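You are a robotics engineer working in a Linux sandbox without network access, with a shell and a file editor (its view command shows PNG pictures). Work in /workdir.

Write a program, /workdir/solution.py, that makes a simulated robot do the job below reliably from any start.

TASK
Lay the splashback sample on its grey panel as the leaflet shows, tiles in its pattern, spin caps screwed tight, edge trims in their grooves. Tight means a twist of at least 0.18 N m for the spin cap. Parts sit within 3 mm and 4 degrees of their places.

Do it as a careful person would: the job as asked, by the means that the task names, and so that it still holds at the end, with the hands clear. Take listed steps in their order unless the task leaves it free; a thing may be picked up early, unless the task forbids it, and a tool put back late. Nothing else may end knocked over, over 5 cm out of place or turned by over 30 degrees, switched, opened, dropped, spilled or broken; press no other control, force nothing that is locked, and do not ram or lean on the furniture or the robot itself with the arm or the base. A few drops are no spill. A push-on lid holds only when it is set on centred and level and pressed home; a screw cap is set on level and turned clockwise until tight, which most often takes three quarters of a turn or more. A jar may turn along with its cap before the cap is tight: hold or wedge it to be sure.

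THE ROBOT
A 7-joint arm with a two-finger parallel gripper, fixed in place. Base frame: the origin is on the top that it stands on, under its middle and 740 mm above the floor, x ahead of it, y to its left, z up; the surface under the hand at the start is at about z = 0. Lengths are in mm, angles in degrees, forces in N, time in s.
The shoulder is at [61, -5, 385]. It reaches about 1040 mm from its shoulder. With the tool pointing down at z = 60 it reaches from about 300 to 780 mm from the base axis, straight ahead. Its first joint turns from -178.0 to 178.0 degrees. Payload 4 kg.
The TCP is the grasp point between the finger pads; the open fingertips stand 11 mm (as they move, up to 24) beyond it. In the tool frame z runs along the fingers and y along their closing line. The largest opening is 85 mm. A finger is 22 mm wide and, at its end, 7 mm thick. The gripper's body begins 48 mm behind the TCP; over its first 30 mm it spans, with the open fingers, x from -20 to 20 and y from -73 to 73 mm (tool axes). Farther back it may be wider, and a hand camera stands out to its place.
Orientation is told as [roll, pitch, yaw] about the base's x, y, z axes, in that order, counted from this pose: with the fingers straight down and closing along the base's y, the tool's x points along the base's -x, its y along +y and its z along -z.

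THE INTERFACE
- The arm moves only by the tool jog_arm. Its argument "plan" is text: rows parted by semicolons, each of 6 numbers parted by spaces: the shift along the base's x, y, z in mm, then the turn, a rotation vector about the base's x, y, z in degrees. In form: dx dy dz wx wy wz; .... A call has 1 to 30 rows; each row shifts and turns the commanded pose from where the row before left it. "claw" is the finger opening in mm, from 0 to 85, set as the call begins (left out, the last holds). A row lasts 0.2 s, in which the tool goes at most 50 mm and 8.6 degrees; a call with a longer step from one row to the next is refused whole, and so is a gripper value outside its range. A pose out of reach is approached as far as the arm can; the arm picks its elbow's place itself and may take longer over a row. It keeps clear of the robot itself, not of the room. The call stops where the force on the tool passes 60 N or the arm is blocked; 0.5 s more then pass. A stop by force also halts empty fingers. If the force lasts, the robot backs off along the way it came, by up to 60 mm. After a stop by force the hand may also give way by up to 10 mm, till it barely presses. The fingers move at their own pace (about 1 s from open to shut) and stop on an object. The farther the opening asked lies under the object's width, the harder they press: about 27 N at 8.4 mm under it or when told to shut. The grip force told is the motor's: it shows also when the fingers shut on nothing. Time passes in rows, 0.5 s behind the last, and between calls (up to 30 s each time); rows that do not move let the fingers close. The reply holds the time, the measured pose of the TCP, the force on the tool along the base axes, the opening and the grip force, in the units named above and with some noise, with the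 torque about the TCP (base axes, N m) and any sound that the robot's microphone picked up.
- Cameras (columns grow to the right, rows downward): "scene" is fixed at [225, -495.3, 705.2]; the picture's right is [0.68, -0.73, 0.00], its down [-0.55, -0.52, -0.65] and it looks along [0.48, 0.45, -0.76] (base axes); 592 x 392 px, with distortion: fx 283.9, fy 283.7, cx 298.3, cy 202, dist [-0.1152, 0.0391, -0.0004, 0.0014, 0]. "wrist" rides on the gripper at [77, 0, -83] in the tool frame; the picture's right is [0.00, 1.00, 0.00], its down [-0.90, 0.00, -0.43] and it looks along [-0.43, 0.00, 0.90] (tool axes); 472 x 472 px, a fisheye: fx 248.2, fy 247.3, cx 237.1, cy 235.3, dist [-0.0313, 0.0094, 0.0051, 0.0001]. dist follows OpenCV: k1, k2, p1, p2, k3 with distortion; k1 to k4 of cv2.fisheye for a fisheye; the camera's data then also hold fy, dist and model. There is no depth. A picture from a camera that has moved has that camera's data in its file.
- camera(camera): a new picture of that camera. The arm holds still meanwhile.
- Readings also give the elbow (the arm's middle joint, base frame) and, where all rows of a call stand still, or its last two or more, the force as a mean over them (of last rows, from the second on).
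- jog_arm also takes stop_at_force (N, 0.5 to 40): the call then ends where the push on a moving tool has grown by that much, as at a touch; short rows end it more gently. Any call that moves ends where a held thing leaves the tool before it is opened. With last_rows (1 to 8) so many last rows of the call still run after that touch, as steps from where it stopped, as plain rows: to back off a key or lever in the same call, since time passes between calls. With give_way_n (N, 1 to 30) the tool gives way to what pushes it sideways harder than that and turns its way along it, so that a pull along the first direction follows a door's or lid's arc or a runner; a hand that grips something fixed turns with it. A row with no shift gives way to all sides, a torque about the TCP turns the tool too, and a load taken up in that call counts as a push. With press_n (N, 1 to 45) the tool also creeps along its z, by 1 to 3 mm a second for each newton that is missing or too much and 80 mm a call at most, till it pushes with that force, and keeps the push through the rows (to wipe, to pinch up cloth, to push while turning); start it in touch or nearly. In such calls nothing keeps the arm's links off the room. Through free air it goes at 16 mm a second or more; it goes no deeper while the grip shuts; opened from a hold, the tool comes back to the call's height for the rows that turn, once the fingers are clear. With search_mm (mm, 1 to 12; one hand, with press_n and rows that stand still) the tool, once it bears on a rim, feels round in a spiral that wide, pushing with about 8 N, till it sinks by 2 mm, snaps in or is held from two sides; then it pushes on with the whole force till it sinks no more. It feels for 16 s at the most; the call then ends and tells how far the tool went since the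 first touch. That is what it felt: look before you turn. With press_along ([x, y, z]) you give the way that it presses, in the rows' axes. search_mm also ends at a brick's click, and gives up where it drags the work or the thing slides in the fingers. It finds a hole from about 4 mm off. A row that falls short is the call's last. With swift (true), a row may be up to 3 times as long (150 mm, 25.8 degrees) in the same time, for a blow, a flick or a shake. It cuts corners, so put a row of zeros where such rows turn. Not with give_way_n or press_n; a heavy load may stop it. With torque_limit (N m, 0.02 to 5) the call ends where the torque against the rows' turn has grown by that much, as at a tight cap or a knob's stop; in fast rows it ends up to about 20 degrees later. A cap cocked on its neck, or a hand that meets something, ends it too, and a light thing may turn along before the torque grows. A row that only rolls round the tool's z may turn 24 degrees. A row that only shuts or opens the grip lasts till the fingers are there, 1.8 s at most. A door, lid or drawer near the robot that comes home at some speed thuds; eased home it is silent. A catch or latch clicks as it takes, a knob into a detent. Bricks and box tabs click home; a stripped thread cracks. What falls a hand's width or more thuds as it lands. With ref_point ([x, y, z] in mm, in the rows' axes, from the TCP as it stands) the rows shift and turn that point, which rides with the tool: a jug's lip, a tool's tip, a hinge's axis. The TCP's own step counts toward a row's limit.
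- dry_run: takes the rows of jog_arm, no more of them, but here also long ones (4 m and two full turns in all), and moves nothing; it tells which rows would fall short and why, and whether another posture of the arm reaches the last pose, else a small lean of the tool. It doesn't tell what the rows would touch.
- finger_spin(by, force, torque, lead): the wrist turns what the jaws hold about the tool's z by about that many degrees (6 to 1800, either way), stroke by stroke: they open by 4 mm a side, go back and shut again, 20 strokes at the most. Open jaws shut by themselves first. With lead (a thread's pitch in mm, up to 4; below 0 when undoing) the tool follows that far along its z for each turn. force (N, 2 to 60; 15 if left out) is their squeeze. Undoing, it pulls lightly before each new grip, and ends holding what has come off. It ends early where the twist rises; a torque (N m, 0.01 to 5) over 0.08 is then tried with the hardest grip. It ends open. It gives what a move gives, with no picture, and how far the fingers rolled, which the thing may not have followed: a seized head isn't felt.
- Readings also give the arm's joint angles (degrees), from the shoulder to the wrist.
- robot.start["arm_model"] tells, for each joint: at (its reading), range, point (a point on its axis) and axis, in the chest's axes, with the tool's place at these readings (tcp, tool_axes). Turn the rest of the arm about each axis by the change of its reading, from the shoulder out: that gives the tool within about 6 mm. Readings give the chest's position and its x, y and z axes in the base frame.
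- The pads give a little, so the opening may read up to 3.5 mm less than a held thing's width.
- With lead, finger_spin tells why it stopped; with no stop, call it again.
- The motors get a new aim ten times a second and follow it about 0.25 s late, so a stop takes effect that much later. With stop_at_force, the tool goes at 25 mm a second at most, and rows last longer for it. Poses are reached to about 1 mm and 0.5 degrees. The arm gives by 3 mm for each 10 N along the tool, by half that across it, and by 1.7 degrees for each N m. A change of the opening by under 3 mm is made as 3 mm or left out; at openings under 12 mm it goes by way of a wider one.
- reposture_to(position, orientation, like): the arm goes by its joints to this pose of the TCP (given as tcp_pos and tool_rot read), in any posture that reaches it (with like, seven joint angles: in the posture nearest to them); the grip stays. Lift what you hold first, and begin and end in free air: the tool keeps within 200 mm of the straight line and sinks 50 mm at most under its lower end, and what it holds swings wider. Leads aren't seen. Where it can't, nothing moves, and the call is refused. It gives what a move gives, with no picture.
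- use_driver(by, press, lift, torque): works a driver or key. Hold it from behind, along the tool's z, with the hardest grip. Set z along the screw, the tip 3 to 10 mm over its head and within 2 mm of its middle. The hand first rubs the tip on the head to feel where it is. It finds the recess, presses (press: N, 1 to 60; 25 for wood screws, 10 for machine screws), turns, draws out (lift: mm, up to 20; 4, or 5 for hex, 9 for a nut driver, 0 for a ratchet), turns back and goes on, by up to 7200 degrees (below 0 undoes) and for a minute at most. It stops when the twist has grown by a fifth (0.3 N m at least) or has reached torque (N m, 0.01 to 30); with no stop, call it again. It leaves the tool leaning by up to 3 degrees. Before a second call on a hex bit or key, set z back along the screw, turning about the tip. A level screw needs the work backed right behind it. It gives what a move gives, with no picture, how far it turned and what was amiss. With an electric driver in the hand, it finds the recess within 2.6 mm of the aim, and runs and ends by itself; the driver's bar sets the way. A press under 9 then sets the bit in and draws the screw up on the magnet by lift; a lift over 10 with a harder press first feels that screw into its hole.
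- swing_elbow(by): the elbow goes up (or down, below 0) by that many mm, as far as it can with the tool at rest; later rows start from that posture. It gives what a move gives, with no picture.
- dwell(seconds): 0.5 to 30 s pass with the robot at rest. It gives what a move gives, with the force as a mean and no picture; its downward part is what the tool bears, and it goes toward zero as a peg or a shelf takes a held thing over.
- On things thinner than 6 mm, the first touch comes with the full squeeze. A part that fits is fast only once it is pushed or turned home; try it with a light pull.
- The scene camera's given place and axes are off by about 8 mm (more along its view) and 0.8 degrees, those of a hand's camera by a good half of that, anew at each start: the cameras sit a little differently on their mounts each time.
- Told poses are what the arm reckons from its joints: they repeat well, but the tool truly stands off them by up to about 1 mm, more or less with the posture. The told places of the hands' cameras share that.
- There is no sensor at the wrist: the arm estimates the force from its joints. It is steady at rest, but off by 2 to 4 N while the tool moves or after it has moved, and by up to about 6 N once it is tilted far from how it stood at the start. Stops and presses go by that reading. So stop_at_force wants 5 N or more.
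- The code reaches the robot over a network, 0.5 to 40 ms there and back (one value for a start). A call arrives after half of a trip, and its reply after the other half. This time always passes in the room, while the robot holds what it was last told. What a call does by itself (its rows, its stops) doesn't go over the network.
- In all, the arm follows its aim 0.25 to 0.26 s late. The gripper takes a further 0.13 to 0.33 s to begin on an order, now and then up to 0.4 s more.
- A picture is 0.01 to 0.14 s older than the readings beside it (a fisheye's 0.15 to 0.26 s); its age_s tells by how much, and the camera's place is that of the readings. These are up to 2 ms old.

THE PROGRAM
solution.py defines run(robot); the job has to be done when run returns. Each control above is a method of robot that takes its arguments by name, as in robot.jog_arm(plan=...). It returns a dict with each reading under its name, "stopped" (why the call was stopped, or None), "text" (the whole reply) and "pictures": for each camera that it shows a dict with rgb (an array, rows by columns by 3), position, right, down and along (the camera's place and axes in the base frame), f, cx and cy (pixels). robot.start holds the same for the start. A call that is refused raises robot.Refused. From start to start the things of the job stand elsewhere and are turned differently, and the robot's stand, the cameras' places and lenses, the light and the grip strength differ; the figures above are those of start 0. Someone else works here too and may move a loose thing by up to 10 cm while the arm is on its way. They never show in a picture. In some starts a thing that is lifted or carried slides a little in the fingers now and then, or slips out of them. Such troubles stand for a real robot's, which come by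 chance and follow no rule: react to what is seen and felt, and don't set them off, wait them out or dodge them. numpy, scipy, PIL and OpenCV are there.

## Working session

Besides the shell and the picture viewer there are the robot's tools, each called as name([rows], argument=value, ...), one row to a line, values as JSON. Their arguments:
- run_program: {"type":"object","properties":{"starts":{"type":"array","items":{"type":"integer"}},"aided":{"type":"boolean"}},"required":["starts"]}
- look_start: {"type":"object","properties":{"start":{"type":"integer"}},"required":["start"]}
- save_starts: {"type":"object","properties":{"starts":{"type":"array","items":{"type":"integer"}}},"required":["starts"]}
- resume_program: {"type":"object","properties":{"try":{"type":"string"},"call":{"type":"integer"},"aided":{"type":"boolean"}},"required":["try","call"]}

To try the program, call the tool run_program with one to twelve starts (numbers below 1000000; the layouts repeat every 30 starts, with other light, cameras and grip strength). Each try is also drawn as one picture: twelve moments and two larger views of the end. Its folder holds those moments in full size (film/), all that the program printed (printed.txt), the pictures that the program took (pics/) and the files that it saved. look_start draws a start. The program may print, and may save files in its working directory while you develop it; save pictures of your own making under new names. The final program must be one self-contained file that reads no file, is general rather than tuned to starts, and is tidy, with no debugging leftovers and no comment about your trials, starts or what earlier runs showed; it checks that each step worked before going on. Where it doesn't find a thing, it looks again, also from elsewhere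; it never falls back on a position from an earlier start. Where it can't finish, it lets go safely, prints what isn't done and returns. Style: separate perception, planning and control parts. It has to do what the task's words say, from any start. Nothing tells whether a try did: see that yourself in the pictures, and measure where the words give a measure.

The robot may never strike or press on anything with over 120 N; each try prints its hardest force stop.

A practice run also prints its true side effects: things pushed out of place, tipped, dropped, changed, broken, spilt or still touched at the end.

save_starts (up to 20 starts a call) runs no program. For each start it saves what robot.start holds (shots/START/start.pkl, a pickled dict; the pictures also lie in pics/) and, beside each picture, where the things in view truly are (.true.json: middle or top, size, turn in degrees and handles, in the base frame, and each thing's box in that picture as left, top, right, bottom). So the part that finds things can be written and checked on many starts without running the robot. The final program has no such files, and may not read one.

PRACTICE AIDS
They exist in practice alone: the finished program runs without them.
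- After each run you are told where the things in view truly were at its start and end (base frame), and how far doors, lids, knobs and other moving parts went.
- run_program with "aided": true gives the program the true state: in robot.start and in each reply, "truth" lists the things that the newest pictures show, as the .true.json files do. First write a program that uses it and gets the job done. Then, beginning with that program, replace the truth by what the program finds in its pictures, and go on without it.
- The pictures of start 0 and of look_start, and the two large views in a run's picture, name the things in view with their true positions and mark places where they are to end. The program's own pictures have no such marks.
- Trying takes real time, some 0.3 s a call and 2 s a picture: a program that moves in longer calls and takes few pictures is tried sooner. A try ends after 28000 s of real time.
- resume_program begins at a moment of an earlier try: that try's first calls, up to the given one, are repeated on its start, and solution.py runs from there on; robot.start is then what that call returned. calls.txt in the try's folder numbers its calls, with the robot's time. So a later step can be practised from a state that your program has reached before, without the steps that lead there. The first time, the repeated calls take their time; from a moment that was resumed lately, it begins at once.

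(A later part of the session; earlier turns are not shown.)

```bash
cd /workdir && sed -n 260,500p src/r_job.py; cat src/z_run.py
```

```text
        """
        arm = self.arm
        arm.move(shifted(self.room.panel @ slot.aside @ local @ arm.grasp.H, Z * (slot.entry + 9)))
        if not slot.shape.ends:
            self.aim_at(self.sight()[0])
            return
        if not arm.feel(-Z * (slot.entry + 20), 9.0, 2.0):
            raise Trouble("the trim does not meet the panel")
        view, before = arm.look(), arm.grasp.H
        arm.part.T = view.tool @ inverse(before)
        arm.grasp = arm.grasp._replace(H=on_tongue(arm.part, before, view, self.aim_at(view)))
        trace("touch", difference(inverse(before), inverse(arm.grasp.H)), (view.tool @ inverse(arm.grasp.H))[:3, 3], true_near(arm.part.middle, "trim"))
        arm.move(shifted(arm.aim, Z * 6), step=4.0)

    def lower(self, slot, seat):
        """Lower the held part till the tool is at the seat or is stopped; returns how high it stays, and whether feeling round made it sink."""
        arm = self.arm
        arm.feel(Z * (seat[2, 3] - arm.tool[2, 3] - (0 if slot.cell[1] else 2.5)))
        first = arm.tool[2, 3] - seat[2, 3]
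        if slot.shape is POST and first > 1.2:
            arm.wiggle_in()
        height = arm.tool[2, 3] - seat[2, 3]
        trace("lowered", first, height, difference(arm.tool, seat))
        return height, first - height > 3.5

    def slide_in(self, slot, start, way, seat):
        """Dip the held trim's front end into its groove, slide it along the way to the groove's end, and lower it level."""
        arm = self.arm
        dip = np.cross(Z, unit(way)) * np.degrees(4.5 / (2 * slot.shape.boxes[1].half[0]))
        arm.home_in(nudged(start, np.r_[Z * 2, dip]) @ arm.grasp.H)
        if self.lower(slot, seat)[0] < 4:
            met = arm.feel(2 * way, 6.0, 1.5)
            trace("slid", met, slot.offset(arm.tool @ inverse(arm.grasp.H), self.room.panel))
            arm.move(nudged(arm.aim @ inverse(arm.grasp.H), np.r_[-0.6 * unit(way), -dip]) @ arm.grasp.H, step=1.0)

    def insert(self, slot):
        """Fit the held part into its place, and let go of it."""
        arm, room = self.arm, self.room
        plan, local = self.hover(slot)
        for count, (x, y) in enumerate(slot.tries):
            self.take_aim(slot, local)
            target, axes = room.panel @ local, (room.panel @ slot.local)[:3, :3]
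            start, seat = shifted(target, axes @ (x, y, slot.entry + 3)), plan.goal.tools(target, arm.grasp)
            if slot.shape.ends and x:
                self.slide_in(slot, start, -x * axes[:, 0], seat)
            else:
                arm.home_in(start @ arm.grasp.H)
            height, sank = self.lower(slot, seat)
            self.sight()
            trace("inserted", slot.offset(arm.part.T, room.panel), true_near(arm.part.middle, slot.name.split()[-1]))
            if slot.shape is CAP and height < 6:
                arm.move(shifted(arm.aim, Z * (slot.entry + 15)), step=6.0)
                arm.grasp = arm.grasp._replace(H=pose(Z * CAP_HEIGHT, turn(Y, 180)) @ arm.grasp.H)
                raise Trouble("the cap does not catch on the thread: it is upside down")
            nearly = height < 11 and slot.within_reach(arm.part.T, room.panel) if slot.shape is TILE else slot.shape is POST and count > 1 and height < 8
            if -5 < height < slot.slack or sank or nearly:
                self.check(self.release(plan.place), slot)
                return
            arm.move(shifted(arm.aim, Z * max(5, slot.entry + 9 - height)), step=6.0)
        raise Trouble(f"the {slot.name} does not go in")

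    def check(self, part, slot):
        """Look at a part that has just been let go of in the sample."""
        arm, room = self.arm, self.room
        if slot.shape is CAP:
            self.cap_height(part, slot)
            return
        before = part.T
        part.T = min(lookalikes(part.shape, room.panel @ slot.local), key=lambda T: apart(T, before)[1])
        views = [arm.look(), arm.look_at(part.middle + unit(np.cross(Z, arm.tool[:3, 0])) * 40, 150, [yaw_of(arm.tool) + d for d in (90, 270)])]
        panel, score = track_panel(views, room)
        if score > SURE:
            room.move_panel(panel)
        if not (self.examine(part) if part.shape.ends else track(part, views, room, [before])):
            room.forget(part)
            raise Trouble(f"the {slot.name} is not in its place")
        trace("RESULT", slot.name, part.score, slot.offset(part.T, room.panel), part.middle, true_near(part.middle, slot.name.split()[-1]))

    def align(self, part, slot):
        """Push a tile that lies nearly in its place till it sits well."""
        for _ in range(5):
            push = slot.within_reach(part.T, self.room.panel) and slot.correction(part.T, self.room.panel)
            stop = push and self.planner.push(part, *push, self.arm.joints)
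            trace("nudge", push, stop and lean_of(stop.tool))
            if not stop:
                return
            _, direction, run_up = push
            self.poke(stop, direction * run_up, 16.0 if direction[2] else 8.0)
            self.check(part, slot)

    def cap_height(self, part, slot):
        """How high the cap stands above the tiles, by a picture; its pose is brought up to date."""
        view, seat = self.arm.look(), self.room.panel @ slot.local
        guesses = search(CAP, [seat], lattice((-1.5, 0, 1.5), (-1.5, 0, 1.5), np.arange(-2, slot.entry + 3)), [view], 1, "red")
        T, score = best_fit(CAP, guesses, [view], free=np.eye(6)[:3], stiffness=np.array([1, 1, 0.02]))
        trace("cap", score, T[:3, 3] - seat[:3, 3])
        if score < 0.7 * SURE:
            raise Trouble("the cap is not on its post")
        part.T = T
        return T[2, 3] - seat[2, 3]

    def stroke(self, start, centre, sweep, opening, **limit):
        """Turn the cap by one stroke and go back with open fingers; returns how far it was turned."""
        def along(angle):
            return flat_pose(*(centre - Z * THREAD * angle / 360), -angle) @ inverse(pose(centre)) @ start

        arm = self.arm
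        arm.grip(0)
        if abs(arm.gap - CAP_WIDTH) > 2.5:
            raise Trouble("the fingers did not shut on the cap")
        stopped = arm.follow([along(a) for a in np.linspace(0, sweep, sweep // 6 + 1)[1:]], turn_step=8.0, **limit)
        turned = float(np.clip(-difference(start, arm.aim)[5], 0, sweep - 1)) if stopped else sweep
        trace("stroke", turned, arm.state["torque"])
        arm.grip(opening)
        arm.follow([along(a) for a in np.linspace(turned, 0, int(turned / 7.5) + 2)[1:]], turn_step=8.0)
        return turned

    def tighten(self, part, slot):
        """Turn the cap clockwise till it is down on the tiles, and either resists twice in a row or has been turned well past that."""
        arm, seat = self.arm, self.room.panel @ slot.local
        stop, sweep = self.planner.strokes(seat, arm.joints)
        if not stop:
            raise Trouble("the cap is out of reach for turning")
        arm.grip(stop.opening + 8)
        arm.travel([stop.posture])
        arm.move(shifted(stop.tool, Z * 12))
        arm.home_in(stop.tool)
        start, centre = arm.aim, seat[:3, 3] + (arm.aim - stop.tool)[:3, 3]
        height = self.cap_height(part, slot)
        for _ in range(6):
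            last = height < 6
            left, resisted = 360 * (height + 2.5 if last else min(height - 4, 2 * THREAD)) / THREAD, 0
            while left > 0 and resisted < 2:
                turned = self.stroke(start, centre, sweep, stop.opening, **{"torque_limit": TWIST} if last else {})
                left, resisted = left - turned, resisted + 1 if turned < sweep else 0
            height = self.cap_height(part, slot)
            if last and height < 3:
                arm.grip(stop.opening + 8)
                arm.move(shifted(arm.aim, stop.way))
                part.T = seat
                return
        raise Trouble("the cap does not go down")

    # ---- the job, step by step

    def advance(self, slot):
        """Take one step toward filling the slot."""
        room = self.room
        self.find(slot.kind)
        for part in room.loose(slot.kind):
            if slot.within_reach(part.T, room.panel):
                if slot.shape is CAP:
                    self.tighten(part, slot)
                if slot.shape is TILE:
                    self.align(part, slot)
                if slot.holds(part.T, room.panel):
                    part.T, part.slot = room.panel @ slot.local, slot
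                    return
        plan = self.planner.next_step(slot, self.arm.joints)
        if not plan:
            raise Trouble(f"no {slot.shape.name} was found that can be taken")
        if isinstance(plan, Shove):
            return self.shove(plan)
        trace("plan", plan.cost, "slot" if plan.goal.slot else "park", lean_of(plan.pick.tool), lean_of(plan.place.tool), plan.grasp.width)
        plan = self.pick(plan)
        return self.insert(slot) if plan.goal.slot else self.put_down(plan.goal)

    def free_hand(self):
        """Put down what is held, or else open the fingers, and draw the hand up."""
        arm = self.arm
        if arm.part:
            arm.follow([shifted(arm.aim, Z * max(0, 85 - apply(arm.tool, arm.body)[:, 2].min()))], 10.0)
            self.sight()
            goal = self.planner.unloading(arm.part, arm.grasp, Stop(arm.tool, None, arm.joints, arm.gap))
            self.put_down(goal or Goal([(self.taken_from, 0)], PICK_RISE))
        arm.grip(min(85, arm.gap + 10))
        arm.follow([shifted(arm.aim, Z * max(0, 110 - arm.tool[2, 3]))], 10.0)
        arm.grip(85)

    def recover(self):
        """After some trouble: free the hand, and see how things lie around it and, while a part is lost, back along its last way."""
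        room, here, back = self.room, self.arm.tool[:3, 3], self.arm.came_from
        points = np.linspace(here, back, int(np.linalg.norm(here - back) / 130 + 1.5)) * (1, 1, 0)
        self.free_hand()
        for point in points:
            views = self.look_around(point)
            track_trays(views, room, point)
            review(views, room)
            if not room.dropped:
                break
        if PANEL.boxes[0].moved(room.panel).distance(points).min() < 80:
            self.inspect()

    def open_slots(self):
        return [slot for slot in self.slots if not any(part.slot is slot for part in self.room.parts)]

    def work(self):
        self.find_work()
        self.calibrate()
        self.survey()
        self.assemble()

    def assemble(self):
        steps, troubled, inspected = collections.Counter(), False, False
        while self.open_slots() or not inspected:
            slot = next(iter(self.open_slots()), None)
            steps[slot] += 1
            if steps[slot] > PATIENCE:
                raise Trouble("too many tries")
            mark(self, slot)
            try:
                if troubled:
                    troubled = False
                    self.recover()
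                elif not slot or (slot.kind == "cap" and slot.name.startswith("far left") and steps[slot] == 1):
                    self.inspect()
                    inspected = not slot
                else:
                    self.advance(slot)
            except (Trouble, self.arm.robot.Refused) as trouble:
                print(f"{slot.name if slot else 'last look'}: {trouble}")
                trace("TROUBLE", trouble)
                troubled = True

    def finish(self):
        """Leave the hand empty and clear of the work, and tell what is not done."""
        for _ in range(3):
            try:
                self.free_hand()
                break
            except Trouble as trouble:
                print(f"letting go: {trouble}")
        undone = [slot.name for slot in self.open_slots()] if self.slots else ["the whole sample"]
        print("Not done: " + ", ".join(undone) + "." if undone else "The sample is laid.")


def run(robot):
    job = Job(robot)
    try:
        job.work()
    except Trouble as trouble:
        print(f"Giving up: {trouble}.")
    job.finish()
```

```bash
cd /workdir && cat src/m_grasp.py src/n_plan.py
```

```text
Grasp = collections.namedtuple("Grasp", "H width cost exact")       # H is the tool's pose in the part's frame
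Stop = collections.namedtuple("Stop", "tool way posture opening")   # `way` leads from the tool's pose to that of the posture
Transfer = collections.namedtuple("Transfer", "part grasp pick place goal target cost")
Shove = collections.namedtuple("Shove", "part stop way shift")      # the fingertips go along `way`, and then drag the part by `shift`
SLIGHT, STEEP = (0, -10, 10, -20, 20, -32, 32), (-44, 44, -52, 52, -60, 60)


def grasp_family(frames, width, spots, leans, exact=False):
    """Grasps that close along y of a frame and come from its z side, leaning about the closing line.

    A spot is (shift along x, depth of the pads' lowest corner under the frame, cost). Only the
    exact grasps serve to fit a part into the sample; the others serve to turn it over.
    """
    for F, flip, lean, (shift, depth, cost) in itertools.product(frames, (0, 180), leans, spots):
        R = turn(Z, flip) @ turn(Y, lean) @ TOOL_DOWN
        reach = (depth - 11 * abs(R[2, 0])) / -R[2, 2]
        yield Grasp(F @ pose(X * shift + R[:, 2] * (reach - fingertip(width)), R), width, cost + abs(shift) / 20, exact)


def blindness(shape, H):
    """A cost for holding a part so that the camera sees it at a grazing angle, or sees neither of its ends."""
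    eye, axis = apply(H, CAMERA), H[:3, :3] @ CAMERA_AXIS
    elevation = np.degrees(np.arcsin(unit(eye - shape.middle)[2]))
    end = np.array([np.sign(H[0, 0]) * shape.points[:, 0].max(), 0, shape.points[:, 2].max()])
    return max(0, 45 - elevation) / 8 + 2.0 * (unit(end - eye) @ axis < np.cos(np.radians(49)))


@functools.lru_cache(None)
def grasps_of(shape):
    on_side, over = pose(R=turn(Y, 90)), pose(R=turn(X, 180))
    if shape is POST:
        straight, diagonal = ([flat_pose(0, 0, 31, yaw + a) for a in (0, 90)] for yaw in (0, 45))
        lying, rolled, base = ([flat_pose(0, 0, z, yaw + roll) @ on_side for yaw in range(0, 360, 90) for roll in rolls]
                               for z, rolls in ((27, [0]), (27, (-22, 22)), (2, [0])))
        families = [grasp_family(diagonal, 12.5, [(0, 12, 0)], SLIGHT + (-45, 45), True),
                    grasp_family(straight, 14, [(0, 12, 0.8)], SLIGHT + (-45, 45), True),
                    grasp_family(lying, 14, [(0, 6, 0), (-4, 5, 1), (4, 6, 1), (-9, 3.5, 2)], SLIGHT + STEEP),
                    grasp_family(rolled, 14, [(0, 2.5, 2), (-6, 1.5, 2.5)], SLIGHT + STEEP[:2]),
                    grasp_family(base, 26, [(0, 3, 2), (6, 3, 2.5), (-6, 3, 2.5)], SLIGHT + STEEP[:2])]
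    elif shape is CAP:
        standing = [flat_pose(0, 0, 15, yaw) for yaw in range(0, 180, 15)]
        around = [pose(shape.middle, turn(Z, yaw) @ turn(Y, a)) for yaw in range(0, 180, 30) for a in range(0, 360, 15) if yaw == 0 or a % 90 == 45]
        families = [grasp_family(standing, 27.3, [(0, 8, 0), (0, 4, 0.5)], SLIGHT, True),
                    grasp_family(around, 27.3, [(0, 4, 0), (0, 1, 1)], [0])]
    elif shape is TILE:
        spots = [(shift, depth, cost) for shift in (0, -14, 14, -28, 28) for depth, cost in ((7.5, 0), (5.5, 0.3))]
        askew = [pose(shape.middle, turn(X, roll)) for roll in (-26, 26, 154, 206)]
        rims = [flat_pose(0, 0, TILE_HEIGHT / 2, yaw) @ pose(Y * reach, turn(X, -90)) for yaw, reach in ((0, 25), (90, 50), (180, 25), (270, 50))]
        families = [grasp_family([pose(Z * TILE_HEIGHT)], 50, spots, SLIGHT, True),
                    grasp_family([pose(Z * TILE_HEIGHT)], 50, [(shift, 8, 0.5) for shift in (0, -20, 20, -36, 36)], STEEP + (-32, 32)),
                    grasp_family([over], 50, [(shift, 8, 0.5) for shift in (0, -20, 20, -36, 36)], STEEP + (-32, 32, -16, 16, 0)),
                    grasp_family(askew, 49.3, [(shift, 10, 2.5) for shift in (0, -28, 28)], (0, -20, 20, -40, 40)),
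                    grasp_family(rims, TILE_HEIGHT, [(shift, 16, 2) for shift in (0, -18, 18)], (0, -20, 20, -40, 40))]
    else:
        shifts = (0, -15, 15, -30, 30, -45, 45)
        sides = [pose((0, 0, TRIM_HEIGHT / 2), turn(X, a)) for a in (90, -90)]
        families = [grasp_family([pose(Z * TRIM_HEIGHT)], 12, [(shift, 7, 0) for shift in shifts], SLIGHT, True),
                    grasp_family([pose(Z * TRIM_HEIGHT), pose(Z * TONGUE) @ over], 12, [(shift, 13, 0.5) for shift in shifts], (-20, 20, -32, 32, -44, 44)),
                    grasp_family(sides, TRIM_HEIGHT, [(shift, 4.5, 0) for shift in shifts], (0, -20, 20, -32, 32, -44, 44))]
    grasps = []
    for grasp in itertools.chain(*families):
        points = apply(inverse(grasp.H), shape.points)
        gaps = [box.distance(points).min() for box in hand_boxes(grasp.width)]
        if min(gaps) > -0.8 and min(gaps[-5:]) > 5:
            grasps.append(grasp._replace(cost=grasp.cost + grasp.exact * blindness(shape, grasp.H)))
    return grasps


def lookalikes(shape, T):
    """The poses in which a part looks just as it does at T."""
    step = 90 if shape is POST else 15 if shape is CAP else 180
    return [T @ flat_pose(0, 0, 0, yaw) for yaw in range(0, 360, step)]


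def lean_of(tools):
    return np.degrees(np.arccos(np.clip(-tools[..., 2, 2], -1, 1)))


class Goal:
    """Where a part may be set down: poses with their costs, and the height from which it comes down.

    The fingertips stay above `floor`, so the part may have to be let go a little above its target.
    A goal with no slot is just a place to put the part down, to be taken again with another grasp.
    """

    def __init__(self, targets, rise, floor=0.0, slot=None):
        self.targets, self.costs = np.reshape([T for T, _ in targets], (-1, 4, 4)), np.array([cost for _, cost in targets])
        self.rise, self.floor, self.slot = rise, floor, slot

    def tools(self, targets, grasp):
        tools = targets @ grasp.H
        tips = Box.CORNERS * (11, grasp.width / 2 + 7.3, 0) + Z * fingertip(grasp.width)
        tools[..., 2, 3] = np.maximum(tools[..., 2, 3], self.floor - np.min(tools[..., 2, :3] @ tips.T, -1))
        return tools


class Slot:
    """A place in the sample, for a part of some kind; `local` is its pose on the panel.

    `entry` is the height above it at which the part first meets the sample. `cell` is a tile's column and row.
    """

    def __init__(self, name, kind, local, entry, cell=(0, 0)):
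        self.name, self.kind, self.local, self.entry, self.cell = name, kind, local, entry, cell
        self.shape = KIT[kind][0]
        # A trim is sighted from beside its groove. A cap is in when it rests on its thread.
        self.aside = pose(unit(local[:3, 3] * (1, 1, 0)).round() * 9 * ("trim" in kind))
        self.slack = 22.0 if kind == "cap" else 1.2 if "trim" in kind else 2.7
        along = [(0, 0), (18, 0), (-18, 0.6), (18, -0.6), (-18, 0), (18, 1.2), (-18, -1.2)]
        around = [(0.3 * cell[0], 0.3 * cell[1]), (0, 0), (0.8, 0), (-0.8, 0), (0, 0.8), (0, -0.8)]
        self.tries = along if "trim" in kind else around         # offsets in the place's axes

    def goal(self, panel):
        """Where the arm cannot stand upright, a near tile is let go with its outer edge raised."""
        hinge, row = pose(Y * 25), self.cell[1]
        targets = [(T, tip / 3) for tip in ((0, 4, 8, 12, 16) if row < 0 else (0,))
                   for T in lookalikes(self.shape, panel @ self.local @ hinge @ pose(R=turn(X, -tip)) @ inverse(hinge))]
        return Goal(targets, self.entry + 25, panel[2, 3] + 0.5 + TILE_HEIGHT * (row != 0 or "trim" in self.kind), self)

    def offset(self, T, panel):
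        """How far a part at the pose T is off this place: shift and rotation vector in the place's axes."""
        local = inverse(panel @ self.local) @ T
        return min((difference(np.eye(4), like) for like in lookalikes(self.shape, local)), key=lambda d: np.linalg.norm(d[3:]))

    def holds(self, T, panel, lenience=1.0):
        """Whether a part at the pose T sits well in this place."""
        d = self.offset(T, panel)
        return np.linalg.norm(d[:3]) < 2.6 * lenience and np.linalg.norm(d[3:5 if self.shape is CAP else 6]) < 3.5 * lenience

    def within_reach(self, T, panel):
        """Whether a part at the pose T gets into this place without being lifted: a cap by turning, a tile by pushing."""
        d = self.offset(T, panel)
        aside, tilt = np.hypot(*apply(inverse(panel @ self.local) @ T, self.shape.middle)[:2]), np.hypot(*d[3:5])
        if self.shape is CAP:
            return aside < 7 and d[2] < self.slack + 3 and tilt < 25
        if self.shape is TILE:
            return (aside < 14 and abs(d[2]) < 1.5 and tilt < 2 and abs(d[5]) < 12) or (aside < 4 and d[2] < 15 and tilt < 18 and abs(d[5]) < 4)
        return self.holds(T, panel)

    def correction(self, T, panel):
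        """The push that a tile at the pose T still needs, as (point, direction, run-up); None if it sits well.

        One that is stuck between its posts is pressed down, and one that stands out on an open side is pushed toward them.
        """
        place, half = panel @ self.local, TILE.boxes[0].half
        local = nudged(np.eye(4), self.offset(T, panel))
        spots = lattice((-30, 0, 30), (-8, 0, 8), [TILE_HEIGHT])
        rise = apply(local, spots)[:, 2] - TILE_HEIGHT
        if rise.max() > 1.5:
            return apply(place, spots[np.argmax(rise - np.abs(spots[:, :2]).sum(1) / 60)] - Z * 2), -Z, rise.max() + 9
        for axis in np.flatnonzero(self.cell):
            out, side = np.eye(3)[axis] * self.cell[axis], np.eye(3)[1 - axis]
            corners = apply(local, [out * half + s * side * half for s in (-1, 1)]) @ out - half[axis]
            if corners.max() > (1.8 if axis == 1 and self.cell[1] < 0 else 0.9):
                along = np.clip(corners[1] - corners[0], -1, 1) * 0.45 * half[1 - axis]
                return apply(place, out * (half[axis] - 0.3) + side * along + Z * 2.5), -place[:3, :3] @ out, corners.max() + 5
        return None


def slots_for(pattern):
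    """All places, in the leaflet's order."""
    columns, rows = {0: "centre", -1: "left", 1: "right"}, {0: "middle", 1: "far", -1: "near"}
    corners = {f"{rows[np.sign(y)]} {columns[np.sign(x)]}": (x, y) for x, y in POCKETS}
    standing = POST_HEIGHT - POCKET_DEPTH
    return [Slot(f"{name} post", "post", pose((*at, -POCKET_DEPTH)), POCKET_DEPTH) for name, at in corners.items()] \
        + [Slot(f"{rows[j]} {columns[i]} tile", pattern[i, j], pose((*PITCH * (i, j), 0)), standing, (i, j)) for j in rows for i in columns] \
        + [Slot(f"{name} cap", "cap", pose((*at, TILE_HEIGHT)), standing - TILE_HEIGHT) for name, at in corners.items()] \
        + [Slot("long trim", "long trim", pose((*LONG_GROOVE, -TONGUE)), TILE_HEIGHT)] \
        + [Slot(f"{columns[np.sign(x)]} trim", "short trim", flat_pose(x, y, -TONGUE, 90), TILE_HEIGHT) for x, y in SHORT_GROOVES]


PICK_RISE, EASY, REGRASP = 50.0, 9.0, 4.0       # the last two are costs: of a plain transfer, and of putting a part down on the way
UPRIGHT, ON_END = [np.eye(3)], [turn(Y, 90), turn(Y, -90)]
TIPPED = [turn(axis, tip) for axis in (X, Y) for tip in (-55, -28, 28, 55)]     # a tile that is let go so falls flat on its back


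class Planner:
    """Chooses how to take a part so that it can also be set down where it has to go."""

    def __init__(self, router):
        self.router, self.kinematics, self.room = router, router.kinematics, router.room
        self.shoves = []        # for each shove that has been made: where the part lay, and the direction

    def plausible(self, tools):
        """A quick test of tool poses: the wrist is within reach and well above the table, and the jaws are not on edge."""
        wrist = tools[:, :3, 3] - self.kinematics.hand * tools[:, :3, 2]
        reach = np.linalg.norm(wrist - self.kinematics.shoulder, axis=1)
        return (wrist[:, 2] > 150) & (tools[:, 2, 2] < -0.1) & (np.abs(tools[:, 2, 1]) < 0.55) \
            & (reach > 225) & (reach < self.kinematics.upper + self.kinematics.fore)

    def reach(self, tools, ways, near):
        """For each tool pose the cost of getting there from the end of its way, and the posture at that end."""
        cost, postures, usable = np.full(len(tools), np.inf), np.zeros((len(tools), 7)), self.plausible(tools)
        if usable.any():
            ends = tools.copy()
            ends[:, :3, 3] += ways
            (low, low_strain), (high, high_strain) = (self.kinematics.postures(T[usable]) for T in (tools, ends))
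            travel = np.abs(high - np.broadcast_to(near, postures.shape)[usable, None]) @ JOINT_COST
            total = np.maximum(low_strain, high_strain) + travel + (np.abs(high - low).max(2) / 25) ** 3
            pick = np.arange(len(total)), total.argmin(1)
            links = self.kinematics.links(np.r_[low[pick], high[pick]])
            room = np.min([box.distance(links).min(1) for box in self.room.furniture()], 0).reshape(2, -1).min(0)
            cost[usable], postures[usable] = np.where(room > ARM_RADIUS + 20, total[pick], np.inf), high[pick]
        return cost, postures

    @staticmethod
    def ways(tools, rise, tall):
        """The hand comes down in the plane of its pads; to a part that stands on end it comes along its fingers."""
        ways = Z - tools[:, :3, 1] * tools[:, 2, 1, None]
        return np.where(np.reshape(tall, (-1, 1)), -tools[:, :3, 2] * 70, ways * rise / np.maximum(ways[:, 2:], 0.5))

    def stop(self, part, width, tool, way, posture, extras, least):
        """The stop with the widest opening, by one of the extras, that leaves the hand room, and its cost; None if there is no room."""
        obstacles = self.room.obstacles(part)
        for extra in extras:
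            opening = min(85, round(width + extra))
            points = apply(tool, np.r_[hand_points(opening, 5.0), hand_points(round(width), 8.0)])
            tips = points[:, 2] < tool[2, 3] + 5
            room = min(clearance(points[tips] if tips.any() else points, obstacles, 5),
                       *(clearance(points[~tips] + way * share, obstacles, 9) - 4 for share in (0, 0.5, 1)))
            if room >= least:
                return Stop(tool, way, posture, opening), (5 - room) / 5 + (extras[0] - extra) / 12
        return None, np.inf

    def picks(self, part, T, near, grasps=None):
        """The ways to take the part from the pose T, as (cost, grasp, stop)."""
        rising = np.concatenate([apply(shifted(T, Z * rise), part.shape.points) for rise in (8, 30, PICK_RISE)])
        above = ROBOT_STAND + [box for other in self.room.loose() if other is not part for box in other.boxes()]
        if clearance(rising, above) < -2:
            return []
        grasps = grasps or grasps_of(part.shape)
        tools = T @ np.array([grasp.H for grasp in grasps])
        ways = self.ways(tools, PICK_RISE, part.shape.stands_tall(T))
        costs, postures = self.reach(tools, ways, near)
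        found = []
        for n in np.flatnonzero(np.isfinite(costs)):
            stop, tightness = self.stop(part, grasps[n].width, tools[n], ways[n], postures[n], (22, 12, 7, 4), 1.0)
< truncated lines 240-242 >
...nd

    def transfers(self, part, picks, goal, count=1):
        """The cheapest few transfers to different targets of the goal that begin with one of the picks."""
        picks = [pick for pick in picks if pick[1].exact or not goal.slot]
        if not picks or not len(goal.targets):
            return []
        tools = np.concatenate([goal.tools(goal.targets, grasp) for _, grasp, _ in picks])
        which, where = np.divmod(np.arange(len(tools)), len(goal.targets))
        drop = tools[:, 2, 3] - np.concatenate([goal.targets @ grasp.H for _, grasp, _ in picks])[:, 2, 3]
        costs = np.array([cost for cost, _, _ in picks])[which] + goal.costs[where] + drop / 3 + lean_of(tools) / (10 if goal.slot else 20)
        likely = [n for n in np.argsort(costs + 1e3 * ~self.plausible(tools))[:1500]]
        tools, which, where = tools[likely], which[likely], where[likely]
        ways = self.ways(tools, goal.rise, np.array([part.shape.stands_tall(T) for T in goal.targets])[where])
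        extra, postures = self.reach(tools, ways, np.array([stop.posture for _, _, stop in picks])[which])
        costs, best = costs[likely] + extra, {}
        for n in np.argsort(costs)[:min(200, np.isfinite(costs).sum())]:
            if sum(other.cost <= costs[n] for other in best.values()) >= count:
                break
            if where[n] not in best or costs[n] < best[where[n]].cost:
                _, grasp, pick = picks[which[n]]
                place, tightness = self.stop(part, grasp.width, tools[n], ways[n], postures[n], (10, 6) if goal.slot else (16, 8), 0.2)
                if place and (where[n] not in best or costs[n] + tightness < best[where[n]].cost):
                    best[where[n]] = Transfer(part, grasp, pick, place, goal, goal.targets[where[n]], costs[n] + tightness)
        return sorted(best.values(), key=lambda transfer: transfer.cost)[:count]

    def parking(self, part, turns):
        """A goal of free level places at a handy distance, with the part turned in one of the given ways."""
        heights, shape, targets = self.room.heights(part), part.shape, []
        spots = apply(self.room.leaflet, lattice(range(-450, 451, 25), range(-375, -24, 25), [0]))
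        handy, count = (570, 7) if shape.stands_tall(pose(R=turns[0])) else (480, 4)
        costs = np.abs(np.hypot(*spots[:, :2].T) - handy) / 80 + np.linalg.norm(spots - part.middle, axis=1) / 500
        for R, yaw in itertools.product(turns, range(0, 360, 30)):
            heading, chosen = flat_pose(0, 0, 0, yaw + yaw_of(self.room.leaflet)), []
            for margin in (40, 20):
                under = heights(spots[:, None] + Box(heading, (np.ptp(shape.points @ R.T, axis=0) / 2 + margin) * (1, 1, 0)).surface(9.0))
                level = (np.ptp(under, axis=1) < 0.5) & (under[:, 0] <= TRAY_TOP)
                for n in np.flatnonzero(level)[np.argsort(costs[level])]:
                    if len(chosen) < count and all(np.linalg.norm(spots[n] - spots[m]) > 70 for m in chosen):
                        chosen.append(n)
                        targets.append((shape.resting(heading[:3, :3] @ R, *spots[n, :2], under[n, 0]), costs[n] + (40 - margin) / 20))
        return Goal(targets, PICK_RISE)

    def unloading(self, part, grasp, here):
        """A goal at which a part can be put down as it is held: in one of the usual ways, or else so that it sinks as little as can be."""
        hanging = [turn(Y, lean) @ TOOL_DOWN @ grasp.H[:3, :3].T for lean in range(-70, 71, 10)]
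        hanging.sort(key=lambda R: (R @ part.shape.middle)[2] - np.min(part.shape.points @ R[2]) - 20 * R[2, 2])
        usual = [ON_END, UPRIGHT] if part.shape.ends else [UPRIGHT, TIPPED] if part.shape is TILE else [UPRIGHT]
        goals = (self.parking(part, turns) for turns in usual + [[R] for R in hanging])
        return next((goal for goal in goals if self.transfers(part, [(0, grasp, here)], goal)), None)

    def retaking(self, part, targets, near):
        """For each pose of a part that is not upright, a rough cost of taking it so that it can be turned upright."""
        grasps = grasp_family([pose(Z * TRIM_HEIGHT)], 12, [(0, 7, 0)], (-20, 20)) if part.shape.ends else grasps_of(part.shape)
        holds = np.array([grasp.H for grasp in grasps if grasp.cost < 0.6 and grasp.H[2, 2] < -0.55])
        tools = (targets[:, None] @ holds).reshape(-1, 4, 4)
        ways = self.ways(tools, PICK_RISE, len(targets) and part.shape.stands_tall(targets[0]))
        return self.reach(tools, ways, near)[0].reshape(-1, len(holds)).min(1, initial=50)

    def direct(self, part, T, goal, near):
        exact = [grasp for grasp in grasps_of(part.shape) if grasp.exact]
        return next(iter(self.transfers(part, self.picks(part, T, near, exact), goal)), None)

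    def next_transfer(self, part, goal, near):
        """The transfer that brings the part to the goal or, if that is awkward, to where it can be taken better; None if there is none."""
        best, is_trim = self.direct(part, part.T, goal, near), bool(part.shape.ends)
        if best and best.cost < EASY:
            return best
        picks, places = self.picks(part, part.T, near), self.parking(part, ON_END if is_trim else UPRIGHT)
        if is_trim:
            places.costs += self.retaking(part, places.targets, near)
        for step in self.transfers(part, picks, places, 6 if is_trim else 2):
            then = self.direct(part, step.target, goal, step.place.posture)
            cost = REGRASP * (1 + 2 * is_trim) + 0.3 * step.cost + then.cost if then else np.inf
            if cost < (best.cost if best else np.inf):
                best = step._replace(cost=cost)
        if not best and part.shape is CAP and part.T[2, 2] < -0.5:      # upside down: a quarter turn comes first
            best = next(iter(self.transfers(part, picks, self.parking(part, ON_END))), None)
        return best

    def aside(self, part, near):
        """A transfer that just brings the part into the open, a tile face up if it can; None if there is none."""
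        picks, as_it_lies = self.picks(part, part.T, near), [part.shape.resting_turn(part.T)]
        for turns in (UPRIGHT, TIPPED, ON_END, as_it_lies) if part.shape is TILE else (as_it_lies,):
            places = self.parking(part, turns)
            if part.shape in (POST, CAP) and abs(turns[0][2, 2]) < 0.5:
                places.costs += self.retaking(part, places.targets, near)
            for step in self.transfers(part, picks, places):
                return step
        return None

    def directions(self, part, step):
        """The level directions in which the part has not yet been shoved from where it lies, those toward a handy distance first."""
        directions = [turn(Z, yaw_of(part.T) + heading) @ X for heading in range(0, 360, step)]
        tried = [direction for middle, direction in self.shoves if np.linalg.norm(middle - part.middle) < 8]
        directions = [direction for direction in directions if all(direction @ other < 0.95 for other in tried)]
        return sorted(directions, key=lambda direction: abs(np.hypot(*(part.middle + direction * 40)[:2]) - 480))

    def drag(self, tile, near):
        """The next stretch by which the shut fingertips drag a tile toward where it can be taken; None if there is none."""
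        heights, distances, runs = self.room.heights(tile), np.arange(5, 301, 5), []
        footprint = apply(tile.T, lattice(np.linspace(-47, 47, 13), np.linspace(-22, 22, 7), [TILE_HEIGHT / 2]))
        under = heights(footprint)
        step = under[under < tile.boxes()[0].high[2] - 3].max(initial=0) + 1       # a tile that leans on an edge can slide up on to it
        for direction in self.directions(tile, 30):
            way = heights(footprint + distances[:, None, None] * direction)
            free = np.argmax(np.r_[np.sum(way > step, 1) > np.sum(under > step), True])
            runs += [(distances[n], direction, way[n].max()) for n in range(2, free)
                     if (n % 5 == 4 or n == free - 1) and np.mean(way[n] == way[n].max()) > 0.8]
        top, best, most = tile.middle + Z * TILE_HEIGHT / 2 / max(abs(tile.T[2, 2]), 0.5), None, 0
        for distance, direction, level in sorted(runs, key=lambda run: run[0]):
            there = TILE.resting(TILE.resting_turn(tile.T), *(tile.middle + direction * distance)[:2], level)
            count, shift = len(self.picks(tile, there, near, grasps_of(TILE)[::3])), direction * min(distance, 105)
            stop = count > most and self.push(tile, top, -Z, 10, near, shift)
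            best, most = (Shove(tile, stop, -Z * 14, shift), count) if stop else (best, most)
            if most > 4:
                break
        return best

    def shove(self, part, near, least):
        """A push from the side with the shut fingertips, after which there are so many ways to take the part; None if there is none."""
        points, obstacles = apply(part.T, part.shape.points), self.room.obstacles(part)
        room = min(clearance(points + Z * 2.5, obstacles), 1) - 0.7
        directions = self.directions(part, 30 if part.shape in (POST, CAP) else 90)
        for distance, direction in itertools.product((20, 40, 70, 110, 160, 220) if least else (35,), directions):
            if any(clearance(points + Z * 2.5 + direction * step, obstacles) < room for step in range(4, distance + 1, 4)) \
                    or least and len(self.picks(part, shifted(part.T, direction * distance), near)) < least:
                continue
            in_line, distance = points[np.abs((points - part.middle) @ np.cross(Z, direction)) < 9], min(distance, 110)
            for height in np.arange(in_line[:, 2].min() + 2.5, in_line[:, 2].max() - 2, 2):
                back = np.min((in_line[in_line[:, 2] > height] - part.middle) @ direction)
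                stop = self.push(part, np.r_[(part.middle + direction * back)[:2], height], direction, 5, near, direction * distance)
                if stop:
                    return Shove(part, stop, direction * (5 + distance), 0 * Z)
        return None

    def freeing(self, parts, near):
        """A step that makes room round one of the parts: it or a neighbour is carried off, or else shoved; None if there is none."""
        points = np.concatenate([apply(part.T, part.shape.points) for part in parts])
        gaps = {other: clearance(points + Z * 100, [box.moved(pose(Z * 100)) for box in other.boxes()]) for other in self.room.loose()}
        close = sorted((other for other in gaps if other not in parts and gaps[other] < 16), key=gaps.get)
        steps = itertools.chain((self.aside(part, near) for part in parts + close),
                                (self.drag(part, near) for part in parts + close if part.shape is TILE),
                                (self.shove(part, near, least) for least in (9, 0) for part in parts + close))
        return next(filter(None, steps), None)

    def next_step(self, slot, near):
        """The next transfer or shove toward filling the slot; None if there is none. What lies loose on the panel is seen to first."""
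        room, goal = self.room, slot.goal(self.room.panel)
        for part in filter(room.on_panel, room.loose()):
            step = (part.kind == slot.kind and self.next_transfer(part, goal, near)) or self.aside(part, near)
            if step or clearance(apply(room.panel @ slot.local, slot.shape.points), part.boxes()) < 0:
                return step or self.freeing([part], near)
        parts = room.loose(slot.kind)
        easiest = min(filter(None, (self.direct(part, part.T, goal, near) for part in parts)), key=lambda plan: plan.cost, default=None)
        steps = (self.next_transfer(part, goal, near) for part in ([easiest.part] if easiest else parts))
        return next(filter(None, steps), None) or (self.freeing(parts, near) if parts else None)

    def strokes(self, cap, near):
        """How to turn a cap that will sit at the pose `cap`: the stop at which each stroke begins, and the stroke's angle."""
        options = list(itertools.product(grasp_family([pose(Z * CAP_HEIGHT)], 27.3, [(0, 13, 0)], (0, -8, 8, -16, 16, -24, 24, -32, 32, -40, 40)),
                                         range(0, 180, 15), (120, 90, 60)))
        tools = np.array([[cap @ flat_pose(0, 0, 0, yaw - sweep * share) @ grasp.H for share in (0, 0, 0.33, 0.67, 1)] for grasp, yaw, sweep in options])
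        tools[:, 0, 2, 3] += PICK_RISE
        q, strain = (a.reshape(tools.shape[:2] + a.shape[1:]) for a in self.kinematics.postures(tools))
        jumps = np.abs(np.diff(q, axis=1)) / (25, 25, 25, 25, 35, 25, 65)
        total = strain.max(1) + np.sum(jumps.max(3) ** 3, 1) + np.abs(q[:, 0] - near) @ JOINT_COST
        costs = total.min(1) + lean_of(tools[:, 1]) / 5 + np.array([(120 - sweep) / 40 for _, _, sweep in options])
        for n in np.argsort(costs)[:np.isfinite(costs).sum()]:
            posture, on_post = q[n, 0, total[n].argmin()], [part for part in self.room.parts if np.hypot(*(part.T - cap)[:2, 3]) < 6]
            stops = [self.stop(on_post, 27.3, tool, Z * PICK_RISE, posture, (10,), 2.0)[0] for tool in tools[n, 1:]]
            if all(stops):
                return stops[0], options[n][2]
        return None, 0

    def push(self, part, point, direction, run_up, near, onward=0 * Z):
        """The stop from which the shut fingertips, moved by run_up along the direction, just reach the point; None if there is none.

        From there they must also have room to go on by the shift `onward`.
        """
        heading, options = yaw_of(part.T) if direction[2] else np.degrees(np.arctan2(direction[1], direction[0])), []
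        for yaw, ahead, aside in itertools.product((0, 90, 180, 270), (0, -15, -30, 15, 30), (0, -15, 15, -30, 30, -45, 45)):
            R = turn(Z, heading) @ turn(Y, -ahead) @ turn(X, aside) @ turn(Z, yaw) @ TOOL_DOWN
            points = hand_points(0, 2.0) @ R.T
            points = points[points[:, 2] < points[:, 2].min() + TILE_HEIGHT - 2.5]
            front = points[points @ direction > np.max(points @ direction) - 0.3].mean(0)
            options.append(pose(point - direction * run_up - np.r_[front[:2], points[:, 2].min()], R))
        tools = np.array(options)
        costs, postures = self.reach(tools, Z * PICK_RISE, near)
        costs += lean_of(tools) / 8
        for n in np.argsort(costs)[:np.isfinite(costs).sum()]:
            stop, _ = self.stop(None, 0, tools[n], Z * PICK_RISE, postures[n], (0,), 1.0)
            shares = np.linspace(0, 1, int(np.ceil(np.linalg.norm(onward) / 15)) + 1)
            ends = np.array([shifted(tools[n], direction * run_up + onward * share) for share in shares])
            if stop and np.isfinite(self.kinematics.postures(ends)[1].min(1)).all() \
                    and all(self.stop(part, 0, end, stop.way, stop.posture, (0,), 0.0)[0] for end in ends):
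                return stop
        return None
```

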